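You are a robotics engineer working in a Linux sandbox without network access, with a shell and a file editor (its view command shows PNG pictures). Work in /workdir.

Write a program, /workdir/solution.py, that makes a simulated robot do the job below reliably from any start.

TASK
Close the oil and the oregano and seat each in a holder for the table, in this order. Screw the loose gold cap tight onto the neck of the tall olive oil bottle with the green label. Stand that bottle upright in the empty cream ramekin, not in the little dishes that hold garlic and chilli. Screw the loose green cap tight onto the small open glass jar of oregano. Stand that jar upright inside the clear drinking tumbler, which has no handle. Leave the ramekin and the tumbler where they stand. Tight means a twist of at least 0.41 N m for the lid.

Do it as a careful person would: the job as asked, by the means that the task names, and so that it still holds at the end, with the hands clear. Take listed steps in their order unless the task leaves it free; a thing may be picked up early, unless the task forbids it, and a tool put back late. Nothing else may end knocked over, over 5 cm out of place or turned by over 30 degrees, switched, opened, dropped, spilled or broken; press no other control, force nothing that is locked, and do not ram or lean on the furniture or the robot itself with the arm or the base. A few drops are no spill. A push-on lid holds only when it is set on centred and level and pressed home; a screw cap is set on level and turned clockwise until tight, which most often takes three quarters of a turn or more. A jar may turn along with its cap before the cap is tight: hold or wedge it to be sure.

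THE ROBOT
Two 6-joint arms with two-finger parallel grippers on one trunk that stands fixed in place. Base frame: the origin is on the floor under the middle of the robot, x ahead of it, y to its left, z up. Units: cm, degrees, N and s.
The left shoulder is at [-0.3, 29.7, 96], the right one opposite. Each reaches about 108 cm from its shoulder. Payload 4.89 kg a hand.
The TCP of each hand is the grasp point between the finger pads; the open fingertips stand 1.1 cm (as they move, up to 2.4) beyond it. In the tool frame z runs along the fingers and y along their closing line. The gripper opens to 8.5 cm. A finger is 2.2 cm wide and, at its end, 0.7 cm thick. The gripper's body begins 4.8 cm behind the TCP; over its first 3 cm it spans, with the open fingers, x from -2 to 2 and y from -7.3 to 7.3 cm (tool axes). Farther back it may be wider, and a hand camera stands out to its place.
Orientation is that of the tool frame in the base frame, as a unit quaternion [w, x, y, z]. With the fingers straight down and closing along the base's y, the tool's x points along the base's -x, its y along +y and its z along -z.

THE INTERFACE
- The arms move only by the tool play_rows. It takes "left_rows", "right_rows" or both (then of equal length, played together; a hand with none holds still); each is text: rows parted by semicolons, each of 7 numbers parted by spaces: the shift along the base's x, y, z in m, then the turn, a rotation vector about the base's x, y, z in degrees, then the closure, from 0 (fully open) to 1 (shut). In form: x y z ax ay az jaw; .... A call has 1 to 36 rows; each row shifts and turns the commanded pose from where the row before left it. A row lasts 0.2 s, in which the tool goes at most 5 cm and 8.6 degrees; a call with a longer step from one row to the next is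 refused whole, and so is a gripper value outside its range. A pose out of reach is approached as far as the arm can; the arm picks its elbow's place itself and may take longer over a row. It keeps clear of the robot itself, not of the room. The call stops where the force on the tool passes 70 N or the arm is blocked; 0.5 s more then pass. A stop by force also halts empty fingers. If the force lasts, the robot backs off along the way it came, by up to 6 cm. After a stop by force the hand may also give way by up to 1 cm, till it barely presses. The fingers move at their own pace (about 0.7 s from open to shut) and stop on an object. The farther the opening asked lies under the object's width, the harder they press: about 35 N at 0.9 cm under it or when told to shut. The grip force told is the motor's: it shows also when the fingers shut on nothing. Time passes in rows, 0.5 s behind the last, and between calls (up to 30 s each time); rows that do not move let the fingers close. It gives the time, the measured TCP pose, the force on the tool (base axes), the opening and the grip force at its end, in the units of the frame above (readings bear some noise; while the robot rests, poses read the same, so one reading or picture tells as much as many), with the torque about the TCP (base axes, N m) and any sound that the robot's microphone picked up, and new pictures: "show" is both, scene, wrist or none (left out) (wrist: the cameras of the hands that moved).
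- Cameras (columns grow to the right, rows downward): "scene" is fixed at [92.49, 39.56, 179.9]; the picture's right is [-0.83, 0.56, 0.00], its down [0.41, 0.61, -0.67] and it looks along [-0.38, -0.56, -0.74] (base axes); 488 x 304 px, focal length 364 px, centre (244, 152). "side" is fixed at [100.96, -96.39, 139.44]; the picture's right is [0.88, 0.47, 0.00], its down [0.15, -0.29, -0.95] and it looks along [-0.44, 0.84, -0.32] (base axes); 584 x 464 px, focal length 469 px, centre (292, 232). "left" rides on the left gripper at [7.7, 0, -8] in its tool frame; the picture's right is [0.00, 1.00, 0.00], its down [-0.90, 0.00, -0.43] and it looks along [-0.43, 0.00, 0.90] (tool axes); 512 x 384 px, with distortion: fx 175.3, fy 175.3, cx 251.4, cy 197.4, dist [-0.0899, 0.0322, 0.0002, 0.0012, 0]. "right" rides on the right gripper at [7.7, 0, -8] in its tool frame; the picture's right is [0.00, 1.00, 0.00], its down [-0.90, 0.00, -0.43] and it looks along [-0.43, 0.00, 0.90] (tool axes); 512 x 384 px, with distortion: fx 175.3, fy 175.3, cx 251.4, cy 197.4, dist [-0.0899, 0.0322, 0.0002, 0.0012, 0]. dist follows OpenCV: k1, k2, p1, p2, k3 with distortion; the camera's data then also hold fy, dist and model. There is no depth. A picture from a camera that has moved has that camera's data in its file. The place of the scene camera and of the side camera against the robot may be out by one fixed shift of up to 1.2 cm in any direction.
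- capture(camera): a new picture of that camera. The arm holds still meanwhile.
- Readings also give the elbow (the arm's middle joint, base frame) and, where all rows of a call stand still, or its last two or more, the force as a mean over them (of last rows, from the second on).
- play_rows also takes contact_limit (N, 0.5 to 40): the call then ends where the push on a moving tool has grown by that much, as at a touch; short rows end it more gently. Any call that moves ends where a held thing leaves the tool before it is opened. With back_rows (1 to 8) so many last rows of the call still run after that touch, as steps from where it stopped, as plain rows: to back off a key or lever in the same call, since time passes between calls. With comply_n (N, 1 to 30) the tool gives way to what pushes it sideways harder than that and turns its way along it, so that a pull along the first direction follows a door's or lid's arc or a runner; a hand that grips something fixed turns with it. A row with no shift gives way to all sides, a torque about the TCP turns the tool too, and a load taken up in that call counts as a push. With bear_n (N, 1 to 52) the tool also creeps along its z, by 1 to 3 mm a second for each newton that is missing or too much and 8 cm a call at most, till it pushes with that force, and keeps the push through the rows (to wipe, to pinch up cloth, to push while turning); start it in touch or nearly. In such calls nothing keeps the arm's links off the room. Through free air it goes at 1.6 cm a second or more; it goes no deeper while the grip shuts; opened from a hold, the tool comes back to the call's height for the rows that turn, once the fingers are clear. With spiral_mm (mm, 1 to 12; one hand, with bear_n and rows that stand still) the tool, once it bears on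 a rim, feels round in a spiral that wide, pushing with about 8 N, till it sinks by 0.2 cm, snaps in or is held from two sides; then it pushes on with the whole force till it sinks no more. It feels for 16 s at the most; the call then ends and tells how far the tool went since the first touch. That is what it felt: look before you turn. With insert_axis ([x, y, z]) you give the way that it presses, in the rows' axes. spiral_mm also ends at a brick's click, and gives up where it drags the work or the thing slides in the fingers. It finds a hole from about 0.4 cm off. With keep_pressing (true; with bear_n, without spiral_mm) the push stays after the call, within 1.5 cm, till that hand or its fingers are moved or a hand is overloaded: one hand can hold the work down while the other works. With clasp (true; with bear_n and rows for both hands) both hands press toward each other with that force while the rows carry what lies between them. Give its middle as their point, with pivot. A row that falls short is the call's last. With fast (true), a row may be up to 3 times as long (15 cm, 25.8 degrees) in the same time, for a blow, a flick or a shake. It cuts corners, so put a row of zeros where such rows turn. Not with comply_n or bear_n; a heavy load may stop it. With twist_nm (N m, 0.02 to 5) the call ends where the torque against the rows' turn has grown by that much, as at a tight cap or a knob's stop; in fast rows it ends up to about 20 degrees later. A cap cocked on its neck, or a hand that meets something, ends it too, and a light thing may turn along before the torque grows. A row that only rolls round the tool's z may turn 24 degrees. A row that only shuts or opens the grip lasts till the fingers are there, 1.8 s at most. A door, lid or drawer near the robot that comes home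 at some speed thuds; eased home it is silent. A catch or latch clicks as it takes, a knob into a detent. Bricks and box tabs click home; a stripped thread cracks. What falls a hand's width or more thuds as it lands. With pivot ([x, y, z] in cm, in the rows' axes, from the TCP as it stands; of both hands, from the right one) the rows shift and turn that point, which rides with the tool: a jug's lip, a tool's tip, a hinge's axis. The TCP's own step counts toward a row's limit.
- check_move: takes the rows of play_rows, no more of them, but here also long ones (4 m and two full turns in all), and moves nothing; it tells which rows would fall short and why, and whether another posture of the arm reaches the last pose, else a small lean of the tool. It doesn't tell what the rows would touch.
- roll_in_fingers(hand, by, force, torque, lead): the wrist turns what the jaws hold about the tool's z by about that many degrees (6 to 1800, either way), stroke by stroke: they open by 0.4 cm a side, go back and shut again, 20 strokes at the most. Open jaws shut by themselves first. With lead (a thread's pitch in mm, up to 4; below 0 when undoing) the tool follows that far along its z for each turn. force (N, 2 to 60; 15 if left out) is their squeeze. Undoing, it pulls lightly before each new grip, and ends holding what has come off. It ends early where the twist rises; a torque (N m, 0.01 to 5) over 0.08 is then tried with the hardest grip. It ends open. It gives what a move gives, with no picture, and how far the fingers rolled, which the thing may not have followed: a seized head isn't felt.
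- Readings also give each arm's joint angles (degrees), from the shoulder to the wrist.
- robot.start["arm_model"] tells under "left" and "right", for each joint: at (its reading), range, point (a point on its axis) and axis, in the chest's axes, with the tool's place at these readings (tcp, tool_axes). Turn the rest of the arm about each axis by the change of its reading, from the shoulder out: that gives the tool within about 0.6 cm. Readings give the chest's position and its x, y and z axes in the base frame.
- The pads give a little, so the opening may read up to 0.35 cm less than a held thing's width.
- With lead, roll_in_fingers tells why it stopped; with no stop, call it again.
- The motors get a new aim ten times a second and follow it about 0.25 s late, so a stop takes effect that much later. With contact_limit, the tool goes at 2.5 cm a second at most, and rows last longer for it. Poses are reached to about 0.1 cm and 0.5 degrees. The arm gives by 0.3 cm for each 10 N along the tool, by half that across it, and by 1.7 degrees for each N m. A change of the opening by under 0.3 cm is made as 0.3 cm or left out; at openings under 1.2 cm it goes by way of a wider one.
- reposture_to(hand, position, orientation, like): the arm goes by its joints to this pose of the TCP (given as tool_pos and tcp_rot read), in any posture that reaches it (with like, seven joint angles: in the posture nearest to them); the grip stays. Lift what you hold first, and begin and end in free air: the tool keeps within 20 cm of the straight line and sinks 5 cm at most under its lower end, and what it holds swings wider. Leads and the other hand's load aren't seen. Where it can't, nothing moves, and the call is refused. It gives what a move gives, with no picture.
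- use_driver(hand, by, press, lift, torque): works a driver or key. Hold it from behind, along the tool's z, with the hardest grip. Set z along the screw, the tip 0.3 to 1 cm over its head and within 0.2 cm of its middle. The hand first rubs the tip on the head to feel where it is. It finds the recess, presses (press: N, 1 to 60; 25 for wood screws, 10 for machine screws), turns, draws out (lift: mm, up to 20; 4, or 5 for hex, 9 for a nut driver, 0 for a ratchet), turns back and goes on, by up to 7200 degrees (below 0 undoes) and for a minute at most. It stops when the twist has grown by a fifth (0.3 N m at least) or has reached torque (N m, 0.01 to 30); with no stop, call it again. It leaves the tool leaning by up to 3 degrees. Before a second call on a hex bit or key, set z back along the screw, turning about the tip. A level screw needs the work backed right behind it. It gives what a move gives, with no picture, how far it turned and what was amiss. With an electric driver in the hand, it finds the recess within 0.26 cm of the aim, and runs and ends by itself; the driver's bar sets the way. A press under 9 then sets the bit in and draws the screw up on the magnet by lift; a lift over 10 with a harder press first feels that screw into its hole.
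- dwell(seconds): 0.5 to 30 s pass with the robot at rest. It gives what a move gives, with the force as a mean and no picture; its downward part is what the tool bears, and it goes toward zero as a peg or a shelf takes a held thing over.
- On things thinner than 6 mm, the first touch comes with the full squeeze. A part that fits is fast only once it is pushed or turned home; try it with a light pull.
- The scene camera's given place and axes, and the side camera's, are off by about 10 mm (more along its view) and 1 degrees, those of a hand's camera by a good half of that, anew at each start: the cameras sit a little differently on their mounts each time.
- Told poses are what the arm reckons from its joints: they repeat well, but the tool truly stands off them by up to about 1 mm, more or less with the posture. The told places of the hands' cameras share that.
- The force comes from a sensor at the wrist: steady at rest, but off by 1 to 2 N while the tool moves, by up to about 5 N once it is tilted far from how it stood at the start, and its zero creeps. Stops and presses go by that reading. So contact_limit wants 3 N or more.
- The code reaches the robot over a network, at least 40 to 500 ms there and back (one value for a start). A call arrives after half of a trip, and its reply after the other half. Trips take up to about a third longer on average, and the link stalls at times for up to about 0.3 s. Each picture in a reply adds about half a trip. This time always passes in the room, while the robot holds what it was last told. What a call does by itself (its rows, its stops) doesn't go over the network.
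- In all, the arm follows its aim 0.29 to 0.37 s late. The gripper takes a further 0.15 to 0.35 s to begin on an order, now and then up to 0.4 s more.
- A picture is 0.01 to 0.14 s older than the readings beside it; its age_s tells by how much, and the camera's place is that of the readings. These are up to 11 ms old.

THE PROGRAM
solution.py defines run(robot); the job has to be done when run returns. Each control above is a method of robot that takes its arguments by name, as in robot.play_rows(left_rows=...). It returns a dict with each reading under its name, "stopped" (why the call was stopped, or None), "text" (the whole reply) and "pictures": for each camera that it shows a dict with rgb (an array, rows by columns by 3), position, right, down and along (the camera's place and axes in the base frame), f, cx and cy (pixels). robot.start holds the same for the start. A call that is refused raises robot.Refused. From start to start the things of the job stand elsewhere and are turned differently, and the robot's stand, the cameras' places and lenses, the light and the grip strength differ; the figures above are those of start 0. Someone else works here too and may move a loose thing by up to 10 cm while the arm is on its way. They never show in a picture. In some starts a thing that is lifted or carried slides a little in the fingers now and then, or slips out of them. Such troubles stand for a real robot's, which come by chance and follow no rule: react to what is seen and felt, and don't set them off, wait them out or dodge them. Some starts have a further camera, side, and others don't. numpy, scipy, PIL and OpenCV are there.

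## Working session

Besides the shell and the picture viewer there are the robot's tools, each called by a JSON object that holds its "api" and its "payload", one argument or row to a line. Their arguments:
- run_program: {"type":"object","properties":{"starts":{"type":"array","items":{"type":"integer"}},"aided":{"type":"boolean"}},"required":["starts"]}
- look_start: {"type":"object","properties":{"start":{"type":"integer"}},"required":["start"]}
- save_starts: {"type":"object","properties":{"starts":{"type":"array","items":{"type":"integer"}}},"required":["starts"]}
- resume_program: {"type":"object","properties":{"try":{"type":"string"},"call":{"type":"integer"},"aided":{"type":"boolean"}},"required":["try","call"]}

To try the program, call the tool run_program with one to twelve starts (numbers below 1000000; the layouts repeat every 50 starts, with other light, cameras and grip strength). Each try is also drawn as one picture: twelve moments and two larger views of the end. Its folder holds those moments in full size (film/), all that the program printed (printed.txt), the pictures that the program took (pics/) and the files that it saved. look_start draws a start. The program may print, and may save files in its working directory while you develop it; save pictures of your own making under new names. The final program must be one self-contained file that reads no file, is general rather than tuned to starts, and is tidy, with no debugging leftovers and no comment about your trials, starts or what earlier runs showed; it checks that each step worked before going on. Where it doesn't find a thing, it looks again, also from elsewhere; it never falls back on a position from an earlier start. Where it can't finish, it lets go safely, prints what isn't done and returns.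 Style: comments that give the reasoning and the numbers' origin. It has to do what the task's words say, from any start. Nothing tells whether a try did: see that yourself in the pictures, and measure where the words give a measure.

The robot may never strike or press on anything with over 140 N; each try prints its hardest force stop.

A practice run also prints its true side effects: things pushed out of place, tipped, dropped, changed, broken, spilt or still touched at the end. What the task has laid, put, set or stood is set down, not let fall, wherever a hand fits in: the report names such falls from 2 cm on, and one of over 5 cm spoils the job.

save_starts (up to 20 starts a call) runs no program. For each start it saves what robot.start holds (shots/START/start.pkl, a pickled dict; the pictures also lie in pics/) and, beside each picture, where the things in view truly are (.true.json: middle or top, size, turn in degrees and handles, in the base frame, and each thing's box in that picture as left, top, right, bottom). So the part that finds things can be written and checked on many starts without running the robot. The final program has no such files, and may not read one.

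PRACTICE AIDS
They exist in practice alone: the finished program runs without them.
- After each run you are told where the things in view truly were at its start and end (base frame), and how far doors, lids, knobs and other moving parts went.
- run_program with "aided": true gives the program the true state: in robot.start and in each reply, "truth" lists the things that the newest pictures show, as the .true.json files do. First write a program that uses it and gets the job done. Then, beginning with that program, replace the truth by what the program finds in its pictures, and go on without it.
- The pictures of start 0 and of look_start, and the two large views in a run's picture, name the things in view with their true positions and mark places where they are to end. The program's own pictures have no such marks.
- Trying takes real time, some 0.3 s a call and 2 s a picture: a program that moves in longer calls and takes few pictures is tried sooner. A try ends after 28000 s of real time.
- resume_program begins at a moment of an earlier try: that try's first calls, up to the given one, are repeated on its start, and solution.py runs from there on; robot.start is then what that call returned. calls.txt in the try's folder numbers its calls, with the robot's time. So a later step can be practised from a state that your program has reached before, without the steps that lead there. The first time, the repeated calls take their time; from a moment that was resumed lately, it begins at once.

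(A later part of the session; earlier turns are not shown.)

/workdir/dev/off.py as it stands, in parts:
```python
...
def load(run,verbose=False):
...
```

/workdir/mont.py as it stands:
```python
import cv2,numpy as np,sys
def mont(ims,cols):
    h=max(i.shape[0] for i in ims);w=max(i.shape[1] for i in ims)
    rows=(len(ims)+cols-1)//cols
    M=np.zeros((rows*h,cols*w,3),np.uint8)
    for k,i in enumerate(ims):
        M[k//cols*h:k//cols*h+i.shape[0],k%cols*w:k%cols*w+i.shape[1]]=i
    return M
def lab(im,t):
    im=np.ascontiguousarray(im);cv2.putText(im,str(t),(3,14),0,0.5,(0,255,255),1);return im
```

```bash
cd /workdir; ls; ls src dev runs; cat src/p1_head.py; cat src/p2_view.py
```

```text
dev
dump.py
mont.py
pics
runs
shots
solution.py
src
start0
v
dev:
ba.py
cam.py
e1.py
e2.py
e3.py
e4.py
e5.py
e6.py
elev.py
fing.py
learn.py
lib0.py
off.py
t1.py
t2.py

runs:
003_start0
004_start0
005_start0
006_start0
007_start0
008_start1
008_start10
008_start11
008_start12
008_start2
008_start3
008_start4
008_start5
008_start6
008_start7
008_start8
008_start9
009_start0
009_start14
009_start17
009_start21
009_start22
009_start24
009_start26
009_start30
009_start32
009_start35
009_start37
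009_start39

src:
p1_head.py
p2_view.py
p3_shapes.py
"""Cap the oil bottle and the oregano jar, and stand them in the ramekin and the tumbler.

The left hand is the vice: held level, it grips the bottle and then the jar from the side.
The right hand works from above: it fetches the caps, screws them on and carries the jar.
Everything is found with the two hand cameras, whose mounts are calibrated on the spot.
Lengths are in cm and angles in degrees, in the base frame, unless a comment says otherwise.
"""
import itertools
import math

import cv2
import numpy as np
from scipy import ndimage
from scipy.optimize import least_squares, minimize
from scipy.spatial.transform import Rotation

LEFT, RIGHT = "left", "right"
UP = np.array([0.0, 0.0, 1.0])
COUNTER = 91.4  # a standard 36-inch worktop


# ---------------------------------------------------------------- geometry

def unit(v):
    v = np.asarray(v, float)
    return v / (np.linalg.norm(v, axis=-1, keepdims=True) + 1e-12)


def dist(a, b):
    return float(np.linalg.norm(np.subtract(a, b)))


def heading(yaw):
    return np.array([math.cos(math.radians(yaw)), math.sin(math.radians(yaw))])


def bearing(v):
    return math.degrees(math.atan2(v[1], v[0]))


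def wrap(angle, period=360.0):
    return (angle + period / 2) % period - period / 2


def above(xy, height):
    """The point at this height over the counter."""
    return np.array([xy[0], xy[1], COUNTER + height])


def turn(rotvec):
    return cv2.Rodrigues(np.radians(np.asarray(rotvec, float)))[0]


def turn_between(frame, goal):
    return Rotation.from_matrix(goal @ frame.T).as_rotvec(degrees=True)


def top_frame(yaw, lean=0.0):
    """Fingers down and leaning toward the heading yaw, the camera behind them."""
    return turn([0, 0, yaw]) @ turn([0, -lean, 0]) @ np.diag([-1.0, 1.0, -1.0])


def side_frame(yaw, dip=0.0):
    """Fingers along the heading yaw and dipping under the level, the camera on top."""
    return top_frame(yaw, 90.0 - dip) @ np.diag([-1.0, -1.0, 1.0])


def tip_reach(gap):
    """How far the fingertips stand beyond the TCP: they swing on an arc, from 1.1 to 2.45."""
    return math.sqrt(5.7 ** 2 - (gap / 2 - 0.5) ** 2) - 3.2


# ---------------------------------------------------------------- pictures

class View:
    """A hand camera's picture, with the corrected place of the camera."""

    def __init__(self, picture, hand, tcp, frame, gap, other_arm=None):
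        self.hand, self.tcp, self.frame, self.gap = hand, tcp, frame, gap
        self.other_arm = other_arm
        self.rgb = np.ascontiguousarray(picture["rgb"], np.uint8)
        self.told_place = np.array(picture["position"], float)
        self.told_axes = np.array([picture[k] for k in ("right", "down", "along")], float)
        # The told centre counts from the picture's corner, OpenCV from the first pixel's middle.
        self.lens = np.array([[picture["f"], 0, picture["cx"] - 0.5],
                              [0, picture.get("fy", picture["f"]), picture["cy"] - 0.5], [0, 0, 1]])
        self.warp = np.array(picture.get("dist", np.zeros(5)), float)
        self.set_mount(np.zeros(6))

        # On a square-root scale an edge counts nearly alike in the shade and in the glare.
        tone = np.sqrt(self.rgb.astype(np.float32) / 255)
        self.tone = cv2.GaussianBlur(tone, (0, 0), 0.6)
        gx = cv2.Scharr(self.tone, cv2.CV_32F, 1, 0) / 32
        gy = cv2.Scharr(self.tone, cv2.CV_32F, 0, 1) / 32
        # The gradient with its angle doubled, so that both flanks of a thin line add up.
        self.edges = np.dstack([(gx * gx - gy * gy).mean(2), (2 * gx * gy).mean(2),
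                                (gx * gx + gy * gy).mean(2)])
        self.grain = float(np.percentile(self.edges[:220, :, 2], 40))
        self._fields = {}

    def mounted(self, mount):
        """Place and axes for a mount error: a shift and a turn in the camera's own axes."""
        return self.told_place + mount[:3] @ self.told_axes, turn(mount[3:]).T @ self.told_axes

    def set_mount(self, mount):
        self.place, self.axes = self.mounted(mount)
        self._clear = None

    def project(self, points):
        """Pixels of points; those behind or far beside the camera land off the picture."""
        local = (np.asarray(points, np.float32) - self.place.astype(np.float32)) @ self.axes.T.astype(np.float32)
        depth = np.maximum(local[..., 2], 0.05)
        x, y = local[..., 0] / depth, local[..., 1] / depth
        r2 = np.minimum(x * x + y * y, 6)
        k1, k2, p1, p2, k3 = self.warp.tolist()
        (fx, _, cx), (_, fy, cy) = self.lens[:2].tolist()
        gain = 1 + r2 * (k1 + r2 * (k2 + r2 * k3))
        u = fx * (x * gain + 2 * p1 * x * y + p2 * (r2 + 2 * x * x)) + cx
        v = fy * (y * gain + 2 * p2 * x * y + p1 * (r2 + 2 * y * y)) + cy
        return np.clip(np.stack([u, v], -1), -2000, 2500)

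    def rays(self, pixels):
        """Unit rays through pixels, in the camera's axes."""
        flat = cv2.undistortPointsIter(np.asarray(pixels, float).reshape(-1, 1, 2), self.lens, self.warp,
                                       None, None, (cv2.TERM_CRITERIA_COUNT, 30, 0)).reshape(-1, 2)
        return unit(np.c_[flat, np.ones(len(flat))])

    @staticmethod
    def sample(image, pixels):
        """Image values at pixels of any shape; zero off the picture."""
        flat = np.asarray(pixels, np.float32).reshape(-1, 2)
        padded = np.zeros((-(-len(flat) // 512) * 512, 2), np.float32)
        padded[:len(flat)] = flat
        values = cv2.remap(image, padded.reshape(-1, 512, 2), None, cv2.INTER_LINEAR)
        return values.reshape(len(padded), -1)[:len(flat)].reshape(pixels.shape[:-1] + image.shape[2:])

    @property
    def clear(self):
        """1 where the picture shows the room, 0 where it shows the robot."""
        if self._clear is None:
            mask = np.ones(self.rgb.shape[:2], np.uint8)
            half, tip = self.gap / 2, tip_reach(self.gap)
            # One side of the gripper as outlines (y, z) with a half width: pad, linkage, palm.
            parts = [([(half, tip), (half + 0.8, tip), (half + 1.4, tip - 4), (half, tip - 4)], 1.15),
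                     ([(half + 0.2, tip - 3.8), (half + 3.0, tip - 4.2), (half + 3.2, tip - 5), (5.5, -8), (0.8, -6.5)], 2.0),
                     ([(0, -4.6), (3.2, -4.6), (3.2, -8), (0, -8)], 1.6)]
            for (outline, width), side in itertools.product(parts, (-1, 1)):
                corners = np.array([(x, side * y, z) for y, z in outline for x in (-width, width)])
                pixels = self.project(self.tcp + corners @ self.frame.T)
                cv2.fillConvexPoly(mask, cv2.convexHull(pixels.astype(np.int32)), 0)
            for *centre, radius in [] if self.other_arm is None else self.other_arm:
                if (centre - self.place) @ self.axes[2] > radius:
                    across = unit(np.cross(centre - self.place, self.axes[:2])) * radius
                    ring = [centre + heading(a) @ across for a in range(0, 360, 45)]
                    cv2.fillConvexPoly(mask, cv2.convexHull(self.project(ring).astype(np.int32)), 0)
            self._clear = cv2.erode(mask, np.ones((7, 7), np.uint8), borderValue=0).astype(np.float32)
        return self._clear

    def field(self, blur):
        """Per pixel: the edge's doubled direction (length up to 1 for a clean edge) and `clear`."""
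        if blur not in self._fields:
            edges = cv2.GaussianBlur(self.edges, (0, 0), blur)
            # Three times the grain's energy halves an edge's vote: specks count for little.
            self._fields[blur] = edges[..., :2] / (edges[..., 2:] + 3 * self.grain)
        return np.dstack([self._fields[blur] * self.clear[..., None], self.clear])


def ground_grid(x_range, y_range, step):
    """Points (x, y) of a map whose rows run along x and whose columns run along y."""
    return np.dstack(np.meshgrid(np.arange(*x_range, step), np.arange(*y_range, step), indexing="ij"))


def lifted(points, height):
    """Points (x, y) as points at this height over the counter."""
    points = np.asarray(points)
    return np.concatenate([points, np.full(points.shape[:-1] + (1,), COUNTER + height)], -1)


class Mounts:
    """The hand cameras' mount errors, from the counter's speckle.

    Laid flat on the counter, all pictures must show a patch of it at the same place. The
    arms' poses are good to 0.1, so the offsets that remain are due to the mounts.
    """

    STEP, PATCH = 0.2, 15  # cm a pixel (about what the cameras resolve); half a patch in pixels

    def __init__(self):
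        self.error = {LEFT: np.zeros(6), RIGHT: np.zeros(6)}
        self.grid = ground_grid((48, 112), (-62, 66), self.STEP)

    def _speckle(self, view):
        points = lifted(self.grid, 0)
        pixels = view.project(points)
        flat = view.sample(view.tone.mean(2), pixels)
        band = cv2.GaussianBlur(flat, (0, 0), 0.7) - cv2.GaussianBlur(flat, (0, 0), 2.5)
        band /= np.sqrt(cv2.GaussianBlur(band * band, (0, 0), 4) + 1e-6)
        # Farther than 55 the speckle is too fine for the camera.
        usable = (view.sample(view.clear, pixels) > 0.99) & (np.linalg.norm(points - view.place, axis=2) < 55)
        size = 2 * self.PATCH + 1
        return band * usable, cv2.erode(usable.astype(np.uint8), np.ones((size, size), np.uint8), borderValue=0)

    def _match(self, views, search):
        """Rows of: two views' numbers and their rays (camera axes) to the same patch."""
        maps, rows, half = [self._speckle(v) for v in views], [], self.PATCH
        wide = half + search
        for i, j in itertools.combinations(range(len(views)), 2):
            shared = (maps[i][1] & maps[j][1])[wide:-wide:20, wide:-wide:20]
            for r, c in np.argwhere(shared) * 20 + wide:
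                fit = cv2.matchTemplate(maps[j][0][r - wide:r + wide + 1, c - wide:c + wide + 1],
                                        maps[i][0][r - half:r + half + 1, c - half:c + half + 1], cv2.TM_CCOEFF_NORMED)
                _, peak, _, (v, u) = cv2.minMaxLoc(fit)
                if peak < 0.3 or not (0 < u < 2 * search and 0 < v < 2 * search):
                    continue
                rivals = fit.copy()
                rivals[max(u - 2, 0):u + 3, max(v - 2, 0):v + 3] = 0
                # A straight edge matches all along itself: only a lone peak counts.
                if rivals.max() < 0.65 * peak:
                    fine = [(b - a) / (2 * (2 * peak - a - b)) for a, b in (fit[[u - 1, u + 1], v], fit[u, [v - 1, v + 1]])]
                    here = above(self.grid[r, c], 0)
                    there = above(self.grid[r, c] + (np.add([u, v], fine) - search) * self.STEP, 0)
                    rows.append([i, j, *views[i].axes @ (here - views[i].place), *views[j].axes @ (there - views[j].place)])
        return np.array(rows).reshape(-1, 8)

    @staticmethod
    def _offsets(errors, views, matches):
        poses = [v.mounted(errors[:6] if v.hand == LEFT else errors[6:12]) for v in views]
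        places, axes = (np.array(part) for part in zip(*poses))
        spots = []
        for index, rays in ((matches[:, 0].astype(int), matches[:, 2:5]), (matches[:, 1].astype(int), matches[:, 5:8])):
            rays = np.einsum("nk,nkl->nl", rays, axes[index])
            spots.append(places[index, :2] + rays[:, :2] * (COUNTER + errors[12] - places[index, 2:]) / rays[:, 2:])
        return (spots[0] - spots[1]).ravel()

    def solve(self, views, rough):
        """Correct the mounts; returns how many patches agree to within 0.2 afterwards."""
        errors = np.r_[self.error[LEFT], self.error[RIGHT], 0]
        # Raw mounts put a patch up to 3 cm apart in two pictures, corrected ones under 0.6.
        for search, scatter in ((16, 0.2), (5, 0.07))[0 if rough else 1:]:
            matches = self._match(views, search)
            if len(matches) < 40:
                return 0
            # The prior: mounts are off by about 0.5 cm and 0.5 degrees.
            errors = least_squares(lambda e: np.r_[self._offsets(e, views, matches), 0.1 * e[:12], W * e[12]],
                                   errors, loss="cauchy", f_scale=scatter).x
            self.error = {LEFT: errors[:6], RIGHT: errors[6:12]}
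            self.h=errors[12]; self.off=self._offsets(errors, views, matches); self.m=matches
            for view in views:
                view.set_mount(self.error[view.hand])
        return int((np.abs(self._offsets(errors, views, matches)).reshape(-1, 2).max(1) < 0.2).sum())
W=0.1
```

```bash
cd /workdir; cat src/p3_shapes.py; cat dev/lib0.py; cat dev/off.py; cat dev/e6.py; cat dev/t1.py
```

```text
# ---------------------------------------------------------------- finding things

class Shape:
    """A thing's outline as a camera would see it, to be scored against the edges in pictures.

    rings: (radius, height, part, points), where part is "all" or the half "near" or "far".
    walls: (radius, height, radius, height, points a side).
    A radius of SQUARE stands for the bottle's body, a square with round corners.
    """

    def __init__(self, radius, height, rings, walls):
        self.radius, self.height, self.rings, self.walls = radius, height, rings, walls

    def outline(self, eye, yaw):
        """Points and tangents for cameras at `eye` (n x 3, from the middle of the foot)."""
        toward = np.arctan2(eye[:, 1:2], eye[:, :1])
        away = np.hypot(eye[:, :1], eye[:, 1:2])
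        points, tangents = [], []

        def add(angle, radius, height, along):
            cos, sin = np.cos(angle), np.sin(angle)
            if radius is SQUARE:
                # The corner that lies this way, and its rounding.
                corner = np.floor((angle - math.radians(yaw)) / (np.pi / 2)) * np.pi / 2 + np.pi / 4 + math.radians(yaw)
                out = (BODY / 2 - BODY_CORNER) * math.sqrt(2)
                x, y = out * np.cos(corner) + BODY_CORNER * cos, out * np.sin(corner) + BODY_CORNER * sin
            else:
                x, y = radius * cos, radius * sin
            points.append(np.stack([x, y, height + 0 * x], -1))
            tangents.append(np.stack([-sin, cos, 0 * x] if along is None else
                                     [along[0] * cos, along[0] * sin, along[1] + 0 * x], -1))

        for radius, height, part, count in self.rings:
            middle, span = {"all": (0, 2 * np.pi), "near": (0, 2.6), "far": (np.pi, 2.6)}[part]
            share = (np.arange(count) + 0.5) / count - 0.5
            if radius is SQUARE:
                # The lower edges of the two faces that are turned to the camera.
                first = np.floor((toward - math.radians(yaw)) / (np.pi / 2)) * np.pi / 2 + math.radians(yaw)
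                for face in (first, first + np.pi / 2):
                    cos, sin = np.cos(face) + 0 * share, np.sin(face) + 0 * share
                    side = share * (BODY - 2 * BODY_CORNER)
                    points.append(np.stack([BODY / 2 * cos - side * sin, BODY / 2 * sin + side * cos, height + 0 * cos], -1))
                    tangents.append(np.stack([-sin, cos, 0 * cos], -1))
            else:
                add(toward + middle + span * share, radius, height, None)
        for r0, z0, r1, z1, count in self.walls:
            share = (np.arange(count) + 0.5) / count
            square = r0 is SQUARE
            radius = SQUARE if square else r0 + (r1 - r0) * share
            graze = np.arccos(np.minimum((3.5 if square else r0) / away, 1)) + 0 * share
            for side in (-1, 1):
                add(toward + side * graze, radius, z0 + (z1 - z0) * share, (0, 1) if square else unit([r1 - r0, z1 - z0]))
        return np.concatenate(points, 1), np.concatenate(tangents, 1)

    def votes(self, view, feet, yaw=0.0, blur=0.7, tilt=None):
        """For each foot and outline point: how well the edge there agrees, and if it is in view."""
        eye = (view.place - feet).astype(np.float32)
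        points, tangents = self.outline(eye if tilt is None else eye @ tilt, yaw)
        if tilt is not None:
            points, tangents = points @ tilt.T, tangents @ tilt.T
        points = points + feet[:, None]
        pixels = view.project(points)
        du, dv = np.moveaxis(view.project(points + 0.1 * tangents) - pixels, -1, 0)
        field = view.sample(view.field(blur), pixels)
        return (field[..., 0] * (dv * dv - du * du) - 2 * field[..., 1] * du * dv) / (du * du + dv * dv + 1e-9), field[..., 2]

    def score(self, views, feet, yaw=0.0, blur=0.7, tilt=None):
        """The mean agreement: 0 by chance, 1 for a clean outline. Near views count for more."""
        feet = np.asarray(feet, np.float32).reshape(-1, 3)
        total, weight = np.zeros(len(feet)), np.zeros(len(feet))
        for view in views:
            middle = feet + self.height / 2 * UP
            trust = np.minimum(30 / np.linalg.norm(middle - view.place, axis=1), 1) ** 2
            inside = np.abs(view.project(middle) - view.lens[:2, 2]).max(1) < 330
            use = np.flatnonzero(inside & (trust > 0.15))
            if len(use):
                agree, seen = self.votes(view, feet[use], yaw, blur, tilt)
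                total[use] += trust[use] * agree.mean(1)
                weight[use] += trust[use] * seen.mean(1)
        # What is barely in view must not win on a few lucky points.
        return total / np.maximum(weight, 0.3 * len(views) ** 0.6)


# Sizes as measured in close views of the things and between the fingers.
SQUARE, BODY, BODY_CORNER = "square", 6.1, 1.1
SHAPES = {
    "bottle": Shape(3.9, 28.8, [(SQUARE, 0.2, "near", 5), (1.3, 28.8, "all", 8)],
                    [(SQUARE, 0.5, SQUARE, 18.5, 14), (1.25, 23.5, 1.25, 28.5, 4)]),
    "jar": Shape(2.15, 10.0, [(1.6, 10.0, "far", 8), (1.55, 10.0, "near", 5), (2.1, 0.4, "near", 6), (2.1, 5.6, "near", 3)],
                 [(2.1, 0.3, 2.1, 7.5, 10), (1.8, 8.4, 1.7, 9.8, 2)]),
    "ramekin": Shape(4.5, 4.6, [(4.45, 4.55, "far", 10), (4.05, 4.55, "all", 24), (3.7, 0.8, "far", 10), (4.2, 0.1, "near", 8)],
                     [(4.25, 0.5, 4.4, 4.2, 3)]),
    "tumbler": Shape(4.0, 9.2, [(3.85, 9.15, "all", 36), (3.45, 0.3, "near", 5)], [(3.45, 0.3, 4.0, 7.5, 6)]),
    "gold cap": Shape(1.65, 2.0, [(1.6, 1.95, "all", 16), (1.62, 0.05, "near", 8)], [(1.62, 0.3, 1.62, 1.7, 2)]),
    "green cap": Shape(1.95, 1.8, [(1.9, 1.75, "all", 16), (1.95, 0.05, "near", 8)], [(1.95, 0.3, 1.95, 1.5, 2)]),
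}


def tint(views, middle, radius, around):
    """How a round patch differs from the counter around it: logs of green/red, blue/red and red.

    Glare hides colours in the views from straight above, so the middle one of the views decides.
    """
    ring = np.array([np.r_[heading(a), 0] for a in range(0, 360, 30)])
    found = []
    for view in views:
        if dist(view.place, middle) > 60:
            continue
        colours = []
        for points in (middle + np.vstack([ring * radius, ring * radius / 2]), above(middle, 0) + ring * around):
            pixels = view.project(points)
            seen = view.sample(view.clear, pixels) > 0.9
            if seen.mean() > 0.5:
                red, green, blue = np.log(view.sample(view.rgb, pixels)[seen] + 12.0).T
                colours.append(np.median([green - red, blue - red, red], axis=1))
        if len(colours) == 2:
            found.append(colours[0] - colours[1])
    return np.median(found, axis=0) if found else np.zeros(3)


def peaks(score, grid, count, apart):
    """The best places of a score map, each at least `apart` from a better one."""
    score, found = score.copy(), []
    for _ in range(count):
        best = np.unravel_index(score.argmax(), score.shape)
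        found.append((float(score[best]), grid[best]))
        score[np.linalg.norm(grid - grid[best], axis=2) < apart] = -1
    return found


def sharpen(shape, views, foot, yaw=0.0, reach=0.6):
    """Close in on the best place near `foot`; returns score, foot and yaw."""
    square = shape is SHAPES["bottle"]
    for step, blur, swing in ((reach / 3, 1.0, 6), (reach / 8, 0.7, 2.5), (0.03, 0.7, 1)):
        shifts = np.array([(x, y, 0) for x in range(-4, 5) for y in range(-4, 5)]) * step
        yaws = yaw + swing * np.arange(-3, 4) if square else [yaw]
        scores = np.array([shape.score(views, foot + shifts, y, blur) for y in yaws])
        a, b = np.unravel_index(scores.argmax(), scores.shape)
        foot, yaw = foot + shifts[b], float(yaws[a])
    return float(scores.max()), foot, yaw
import math, pickle, time
import cv2
import numpy as np
from scipy.spatial.transform import Rotation as Rot

def unit(v):
    v=np.asarray(v,float); return v/np.linalg.norm(v)
def quat_to_mat(q): return Rot.from_quat([q[1],q[2],q[3],q[0]]).as_matrix()
def mat_to_quat(R):
    x,y,z,w=Rot.from_matrix(R).as_quat(); return [float(w),float(x),float(y),float(z)]
def tool_frame(yaw,lean):
    """lean 0: straight down; lean 90: level, pointing toward yaw; camera ahead/above when flip"""
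    return (Rot.from_euler('z',yaw,degrees=True)*Rot.from_euler('y',-lean,degrees=True)).as_matrix()@np.diag([-1.,1,-1])
def spin(R,a): return R@Rot.from_euler('z',a,degrees=True).as_matrix()

class Arm:
    def __init__(s,start,hand):
        m=start['arm_model'][hand]; s.keep=[0,1,3,4,5,6]
        s.q0=np.array(m['at'])[s.keep]; s.rng=np.array(m['range'])[s.keep]
        c=np.array(start['chest position'])
        s.pt=np.array(m['point'])[s.keep]+c; s.ax=np.array([unit(a) for a in np.array(m['axis'])[s.keep]])
        s.tcp=np.array(m['tcp'])+c; s.R0=Rot.from_matrix(np.array(m['tool_axes']).T).as_matrix()
    def fk(s,q):
        R=np.eye(3); t=np.zeros(3); P=[];A=[]
        for p,a,d in zip(s.pt,s.ax,np.radians(q-s.q0)):
            P.append(R@p+t);A.append(R@a)
            Rj=cv2.Rodrigues(a*d)[0]; t=t+R@(p-Rj@p); R=R@Rj
        return R@s.tcp+t,R@s.R0,np.array(P),np.array(A)
    def ik(s,p,R,q,n=60):
        q=np.array(q,float)
        for _ in range(n):
            p1,R1,P,A=s.fk(q)
            e=np.r_[(p-p1)/30,cv2.Rodrigues(R@R1.T)[0].ravel()]
            if np.abs(e).max()<5e-4: return q
            J=np.c_[np.cross(A,p1-P)/30,A].T
            d=J.T@np.linalg.solve(J@J.T+1e-4*np.eye(6),e)
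            d*=min(1,0.4/np.abs(d).max())
            q=np.clip(q+np.degrees(d),s.rng[:,0],s.rng[:,1])
        return None

class Bot:
    def __init__(s,robot):
        s.r=robot; s.last=robot.start; s.jaw={'left':0.,'right':0.}; s.n=0
        s.arm={h:Arm(robot.start,h) for h in ('left','right')} if 'arm_model' in robot.start else {'left':0,'right':0}
        s.shots=[]
    def take(s,rep):
        s.last={**s.last,**rep}; s.n+=1; return rep
    def pose(s,h): return np.array(s.last[h+'_tool_pos']),quat_to_mat(s.last[h+'_tcp_rot'])
    def q(s,h): return np.array(s.last[h+'_joint angles'])[[0,1,3,4,5,6]]
    def rows(s,h,p,R,jaw,step,turn):
        p0,R0=s.pose(h); d=np.array(p)-p0; w=Rot.from_matrix(R@R0.T).as_rotvec(degrees=True)
        n=max(1,math.ceil(np.linalg.norm(d)/step),math.ceil(np.linalg.norm(w)/turn))
        return [np.r_[d/n/100,w/n,jaw]]*n
    def play(s,h,rows,**k):
        for i in range(0,len(rows),36):
            txt=';'.join(' '.join(f'{v:.6f}' for v in r) for r in rows[i:i+36])
            rep=s.take(s.r.play_rows(**{h+'_rows':txt},**k))
            if rep['stopped']: print('STOP',h,rep['stopped']); break
        return rep
    def move(s,h,p,R=None,jaw=None,step=4.5,turn=8,**k):
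        if R is None: R=s.pose(h)[1]
        if jaw is not None: s.jaw[h]=jaw
        rep=s.play(h,s.rows(h,p,R,s.jaw[h],step,turn),**k)
        p1,R1=s.pose(h)
        print(s.n,'move',h,np.round(p,2),'err',np.round(p1-p,2),round(float(np.degrees(Rot.from_matrix(R1@R.T).magnitude())),2),'F',rep[h+'_force'],'gap',rep[h+'_finger_gap'],rep[h+'_gripper_force'],'t',rep['clock'])
        return rep
    def shot(s,cam,tag=''):
        rep=s.take(s.r.capture(camera=cam)); pic=dict(rep['pictures'][cam]); pic['cam']=cam; pic['tag']=tag
        if cam in s.arm: pic['p'],pic['R']=s.pose(cam); pic['gap']=s.last[cam+'_finger_gap']
        pic['truth']=rep.get('truth'); s.shots.append(pic); return pic
    def save(s): pickle.dump(s.shots,open('shots.pkl','wb'))
def brief(b,h,rep,tag):
    t=rep['text'].split('\n')
    extra=[l for l in t if not l.startswith(('left_','right_','chest','clock','left joints','right joints'))]
    print(b.n,tag,h,rep[h+'_tool_pos'],'F',rep[h+'_force'],'T',rep[h+'_wrist_torque'],'gap',rep[h+'_finger_gap'],rep[h+'_gripper_force'],'q6',rep[h+'_joint angles'][-1],'t',rep['clock'],rep['stopped'],extra,[k for k in rep if not k.startswith(('left','right','chest')) and k not in('text','stopped','clock','pictures','truth')])
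def grip(b,h,jaw,n=2,**k):
    b.jaw[h]=jaw; rep=b.play(h,[np.r_[np.zeros(6),jaw]]*n,**k); brief(b,h,rep,'grip'); return rep
def side(yaw,lean=90): return spin(tool_frame(yaw,lean),180)
def flip(b):
    h='left'
    b.move(h,[40,35,128],tool_frame(0,0))
    R=side(-20,65); p=np.array([50,30,120.])
    q=b.arm[h].ik(p,R,[20,10,100,20,-90,0],200)
    b.take(b.r.reposture_to(hand=h,position=list(p),orientation=mat_to_quat(R),like=[float(v) for v in [q[0],q[1],0,*q[2:]]]))
def tr(p,*names):
    for t in p['truth'] or []:
        if t['name'] in names: print('   ',t['name'],t['centre'],t['yaw'],t['tilt'],t['foot_top_z'])
import sys,pickle,glob,json,time,os
sys.path.insert(0,'/workdir')
from mont import *
for f in sorted(glob.glob('/workdir/src/p[1-4]*.py')): exec(compile(open(f).read(),f,'exec'))
np.set_printoptions(precision=2,suppress=True,linewidth=170)
RUNS=sorted(glob.glob('/workdir/runs/00[89]_start*'),key=lambda r:int(r.split('start')[1]))
NAMES={'olive oil bottle':'bottle','ramekin':'ramekin','spice jar':'jar','tumbler':'tumbler'}
def truth(s):
    T={}
    for f in glob.glob(f'/workdir/shots/{s%50}/pics/*.true.json'):
        for t in json.load(open(f))['things']:
            if t['name'] in NAMES: T[NAMES[t['name']]]=np.array(t['centre'][:2]+[t['yaw']])
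    return T
def load(run,verbose=False):
    S=[s for s in pickle.load(open(run+'/shots.pkl','rb')) if s['cam'] in (LEFT,RIGHT)]
    V=[View(s,s['cam'],s['p'],s['R'],s['gap'],s.get('other')) for s in S]
    if os.path.exists(run+'/mount.pkl'): err=pickle.load(open(run+'/mount.pkl','rb'))
    else:
        M=Mounts(); n=M.solve(V[:12],True); err=M.error; pickle.dump(err,open(run+'/mount.pkl','wb'))
        if verbose: print(run[-8:],len(M.m),n,round(M.h,2),np.median(abs(M.off)).round(3),err[LEFT],err[RIGHT])
    for v,s in zip(V,S): v.set_mount(err[v.hand]); v.truth=s['truth']
    return V
def ortho(v,z,x0=50,x1=105,y0=-60,y1=55,s=6):
    x,y=np.meshgrid(np.arange(x1,x0,-1/s),np.arange(y1,y0,-1/s),indexing='ij')
    px=v.project(np.dstack([x,y,np.full_like(x,COUNTER+z)]))
    return v.sample(v.rgb,px),v.sample(v.clear,px)
SURVEY=[((46,15,126),10,35),((64,15,126),35,15),((70,24,126),0,5),((66,32,125),-50,8),((64,45,125),60,15),((47,45,123),-10,40)]
def both(b,tl,tr_):
    rl=b.rows('left',*tl,0,4.5,8);rr=b.rows('right',*tr_,0,4.5,8);n=max(len(rl),len(rr))
    f=lambda r:';'.join([' '.join(f'{v:.6f}' for v in r[0]*len(r)/n)]*n+['0 0 0 0 0 0 0']*2)
    rep=b.take(b.r.play_rows(left_rows=f(rl),right_rows=f(rr)))
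    e=[np.linalg.norm(b.pose(h)[0]-t[0]) for h,t in (('left',tl),('right',tr_))]
    if rep['stopped'] or max(e)>.3: print(rep['stopped'],e)
def run(robot):
    b=Bot(robot)
    for (x,y,z),yaw,lean in SURVEY:
        both(b,([x,y,z],tool_frame(-yaw,lean)),([x,-y,z],tool_frame(yaw,lean)))
        b.shot('left');b.shot('right')
    b.save()
exec(open('/workdir/dev/off.py').read())
res={}
for r in RUNS:
    s=int(r.split('start')[1]);V=load(r)[:12];T=truth(s);t=time.time();line=f'{s:2d}'
    for n in sys.argv[1].split(','):
        sh=SHAPES[n];g=ground_grid((52,104),(-60,56),.5);f=lifted(g,0).reshape(-1,3)
        yaws=(0,30,60) if n=='bottle' else (0,)
        if n=='bottle': g=g[::2,::2];f=lifted(g,0).reshape(-1,3)
        sc=np.array([sh.score(V,f,y,1.2) for y in yaws]).max(0).reshape(g.shape[:2])
        c=[]
        for v,xy in peaks(sc,g,4,4):
            y=max(yaws,key=lambda y:sh.score(V,above(xy,0),y,1.2)[0]); c.append(sharpen(sh,V,above(xy,0),y))
        c.sort(key=lambda a:-a[0]);res[s,n]=c
        if n in T:
            k=[i for i,a in enumerate(c) if dist(a[1][:2],T[n][:2])<1.5]
            o=[a for i,a in enumerate(c) if i not in k][0]
            line+=f' | {n[:3]} '+(f'#{k[0]} {c[k[0]][0]:.2f} {c[k[0]][1][:2]-T[n][:2]}'+(f' {wrap(c[k[0]][2]-T[n][2],90):.0f}' if n=='bottle' else '') if k else 'MISS')+f' o {o[0]:.2f} {o[1][:2].round()}'
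        else: line+=f' | {n[:3]} {c[0][0]:.2f} {c[0][1][:2]} o {c[1][0]:.2f} {c[1][1][:2].round()}'
    print(line,f'{time.time()-t:.0f}s',flush=True)
```

```bash
cd /workdir; cat mont.py; cat dev/t2.py; cat dev/e4.py; cat dev/e5.py; python3 -c "
import pickle,numpy as np
s=pickle.load(open('shots/0/start.pkl','rb'))
print(s.keys()); print(s['arm_model']['left']); print(s['arm_model']['right']); print(s['text'][:1500])
"; cat shots/0/pics/000_scene.true.json | head -c 2500
```

```text
import cv2,numpy as np,sys
def mont(ims,cols):
    h=max(i.shape[0] for i in ims);w=max(i.shape[1] for i in ims)
    rows=(len(ims)+cols-1)//cols
    M=np.zeros((rows*h,cols*w,3),np.uint8)
    for k,i in enumerate(ims):
        M[k//cols*h:k//cols*h+i.shape[0],k%cols*w:k%cols*w+i.shape[1]]=i
    return M
def lab(im,t):
    im=np.ascontiguousarray(im);cv2.putText(im,str(t),(3,14),0,0.5,(0,255,255),1);return im
exec(open('/workdir/dev/off.py').read())
R={}
for r in RUNS:
    s=int(r.split('start')[1]);V=load(r)[:12];T=truth(s)
    sh=SHAPES['green cap'];g=ground_grid((60,80),(-20,0),.5)
    c=max(peaks(sh.score(V,lifted(g,0).reshape(-1,3),0,1.2).reshape(g.shape[:2]),g,3,3),key=lambda c:tint(V,above(c[1],1.2),1,3.4)[0])[1]
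    off=np.round((c-[65,-15])/5)*5
    pickle.dump(off,open(f'v/off{s}.pkl','wb'))
    for n,m,rad,ar in (('green',above(off+[65,-15],1.2),1.1,3.4),('gold',above(off+[63,0],1.2),1.1,3.4),('lemon',above(off+[96,11],4),1.1,3.4),('ramekin',above(T['ramekin'],2.5),2,7),('garlic',above(off+[89.5,-45],2.5),2,7),('chilli',above(off+[88.5,-33],2.5),2,7),('bottle',above(T['bottle'],4),2,8),('jar',above(T['jar'],4),1,4)):
        R.setdefault(n,[]).append(np.r_[tint(V,m,rad,ar),np.median([np.median(v.sample(v.edges[...,2]/v.grain,v.project(lifted(m[:2]+ground_grid((-1.5,1.6),(-1.5,1.6),.5),1.5)))) for v in V if dist(v.place,m)<50] or [0])])
for n,a in R.items(): print(n,np.min(a,0),np.median(a,0),np.max(a,0))
def run(robot):
    print([k for k in robot.start if not k.startswith(('left','right'))])
    b=Bot(robot); L,R='left','right'; b.jaw={L:1,R:1}
    D=tool_frame(0,0)
    b.move(R,[64.1,0.2,122.6],D,step=.5)
    rep=b.play(R,[np.r_[np.zeros(6),1]]*3,bear_n=10,spiral_mm=4); brief(b,R,rep,'spiral'); brief(b,L,rep,'')
    tr(b.shot(R),'lid','olive oil bottle')
    for i in range(2):
        rep=b.take(robot.roll_in_fingers(hand=R,by=720,force=20,torque=0.55,lead=3)); brief(b,R,rep,'roll'); brief(b,L,rep,'')
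        tr(b.shot(R),'lid','olive oil bottle')
    b.shot('side')
    b.save()
def run(robot):
    b=Bot(robot); L,R='left','right'; b.jaw={L:1,R:.3}
    D=tool_frame(0,0)
    b.move(R,[64.1,0.2,125],D); b.move(R,[58,-25,122],D)
    o=np.array([.4,-.35,0])
    b.move(L,[64.5,-.15,113],step=2)
    for dx,dy in ((0,0),(.3,0),(.6,0),(0,.5)):
        c=np.array([64.8+dx,12.5+dy,0])+o
        b.move(L,c+[0,0,112.6],step=2)
        rep=b.move(L,c+[0,0,107],step=.3,contact_limit=5); brief(b,L,rep,'down')
        tr(b.shot(L),'olive oil bottle','ramekin')
        b.move(L,c+[0,0,112.6],step=2)
    c=np.array([64.8,12.5,0])+o
    b.move(L,c+[0,0,112.6],step=2)
    rep=b.move(L,c+[0,0,107],step=.3,contact_limit=8); brief(b,L,rep,'down')
    grip(b,L,0)
    p,Q=b.pose(L); b.move(L,p-10*Q[:,2]); tr(b.shot(L),'olive oil bottle','ramekin')
    b.move(L,[48,2,108],side(-20))
    b.move(R,[72.4,-11,108],D,jaw=.2); b.move(R,[72.4,-11,102],D,step=2)
    grip(b,R,1); b.move(R,[72.4,-11,103.5],D); b.shot(R)
    b.move(R,[64,-6,103.5],D,step=2)
    rep=b.move(R,[64,-6,101],D,step=.2,contact_limit=4); brief(b,R,rep,'down')
    grip(b,R,.2); b.move(R,[64,-6,108],D); tr(b.shot(R),'spice jar','lid')
    b.move(R,[65,-15,108],D);b.move(R,[65,-15,94],D,step=3); grip(b,R,1); b.move(R,[65,-20,108],D);tr(b.shot(R),'spice jar','lid')
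    Q=side(-15,87); c=np.array([64,-6,95.6])
    b.move(L,c-10*Q[:,2],Q);b.shot(L); b.move(L,c,Q,step=2); grip(b,L,1); tr(b.shot(L),'spice jar','lid')
    b.shot('side')
    b.save()
dict_keys(['stopped', 'text', 'clock', 'left_tool_pos', 'left_tcp_rot', 'left_force', 'left_wrist_torque', 'left_finger_gap', 'left_gripper_force', 'left_joint angles', 'left_elbow', 'right_tool_pos', 'right_tcp_rot', 'right_force', 'right_wrist_torque', 'right_finger_gap', 'right_gripper_force', 'right_joint angles', 'right_elbow', 'chest position', 'chest axes', 'pictures', 'arm_model'])
{'at': [27.28, -4.34, 0.0, 68.46, 64.27, 90.22, 27.24], 'range': [[-170.0, 170.0], [-95.0, 112.0], [0.0, 0.0], [2.0, 164.0], [-66.0, 273.0], [-170.0, 170.0], [-175.0, 175.0]], 'point': [[6.0, 42.0, 0.0], [-0.32, 29.73, 0.0], [-0.32, 29.73, 0.0], [2.82, 42.85, 42.38], [34.16, 26.69, 59.49], [28.34, 15.4, 59.49], [37.27, 10.84, 49.52]], 'axis': [[0.0, 0.0, -1.0], [0.4583, 0.8888, 0.0], [0.0, 0.0, 0.0], [0.4583, 0.8888, 0.0], [-0.4583, -0.8888, 0.0], [0.8888, -0.4583, 0.0028], [-0.0042, -0.0021, 1.0]], 'slides': [False, False, False, False, False, False, False], 'tcp': [37.33, 10.87, 35.32], 'tool_axes': [[-1.0, 0.0008, -0.0042], [0.0007, 1.0, 0.0021], [0.0042, 0.0021, -1.0]]}
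{'at': [17.73, -15.06, 0.0, 76.86, 61.8, 89.98, 17.87], 'range': [[-170.0, 170.0], [-95.0, 112.0], [0.0, 0.0], [2.0, 164.0], [-66.0, 273.0], [-170.0, 170.0], [-175.0, 175.0]], 'point': [[6.0, -42.0, 0.0], [1.8, -28.86, 0.0], [1.8, -28.86, 0.0], [-4.73, -44.7, 41.04], [28.17, -34.18, 59.57], [24.31, -22.08, 59.57], [33.83, -19.03, 49.57]], 'axis': [[0.0, 0.0, 1.0], [-0.3045, 0.9525, 0.0], [0.0, 0.0, 0.0], [-0.3045, 0.9525, 0.0], [0.3045, -0.9525, 0.0], [-0.9525, -0.3045, -0.0001], [0.0, 0.0003, -1.0]], 'slides': [False, False, False, False, False, False, False], 'tcp': [33.83, -19.03, 35.36], 'tool_axes': [[-1.0, 0.0024, 0.0], [0.0024, 1.0, 0.0003], [0.0, 0.0003, -1.0]]}
clock: 0.0
left_tool_pos: [37.32, 10.85, 131.33]
left_tcp_rot: [0.002, 0.001, 1.0, 0.001]
left_force: [0.0, 0.0, 0.0]
left_wrist_torque: [0.0, 0.0, 0.0]
left_finger_gap: 8.52
left_gripper_force: 0.1
left_joint angles: [27.3, -4.3, 0.0, 68.5, 64.3, 90.2, 27.2]
left_elbow: [2.8, 42.9, 138.4]
right_tool_pos: [33.83, -19.03, 131.38]
right_tcp_rot: [0.0, 0.002, 1.0, 0.0]
right_force: [0.0, 0.0, 0.0]
right_wrist_torque: [0.0, 0.0, 0.0]
right_finger_gap: 8.52
right_gripper_force: 0.0
right_joint angles: [17.7, -15.1, 0.0, 76.9, 61.8, 90.0, 17.9]
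right_elbow: [-4.7, -44.7, 137.0]
chest position: [-0.01, -0.01, 96.01]
chest axes: [[1.0, -0.0002, 0.0], [0.0002, 1.0, 0.0], [0.0, 0.0, 1.0]]
{"time_s": 0.0, "things": [{"name": "olive oil bottle", "centre": [77.4, 6.1, 105.8], "size": [6.2, 6.2, 28.8], "yaw": 1.0, "tilt": 0, "foot_top_z": [91.4, 120.2], "box": [208, 218, 244, 299]}, {"name": "ramekin", "centre": [64.8, 12.5, 93.7], "size": [9.0, 8.8, 4.6], "yaw": -22.0, "tilt": 0, "foot_top_z": [91.4, 96.0], "box": [268, 252, 305, 294]}, {"name": "spice jar", "centre": [72.4, -11.0, 96.4], "size": [4.3, 4.3, 10.0], "yaw": 18.0, "tilt": 0, "foot_top_z": [91.4, 101.4], "box": [201, 200, 219, 231]}, {"name": "tumbler", "centre": [78.5, -51.4, 96.0], "size": [8.0, 7.8, 9.2], "yaw": 171.0, "tilt": 0, "foot_top_z": [91.4, 100.6], "box": [115, 120, 145, 156]}]}
```

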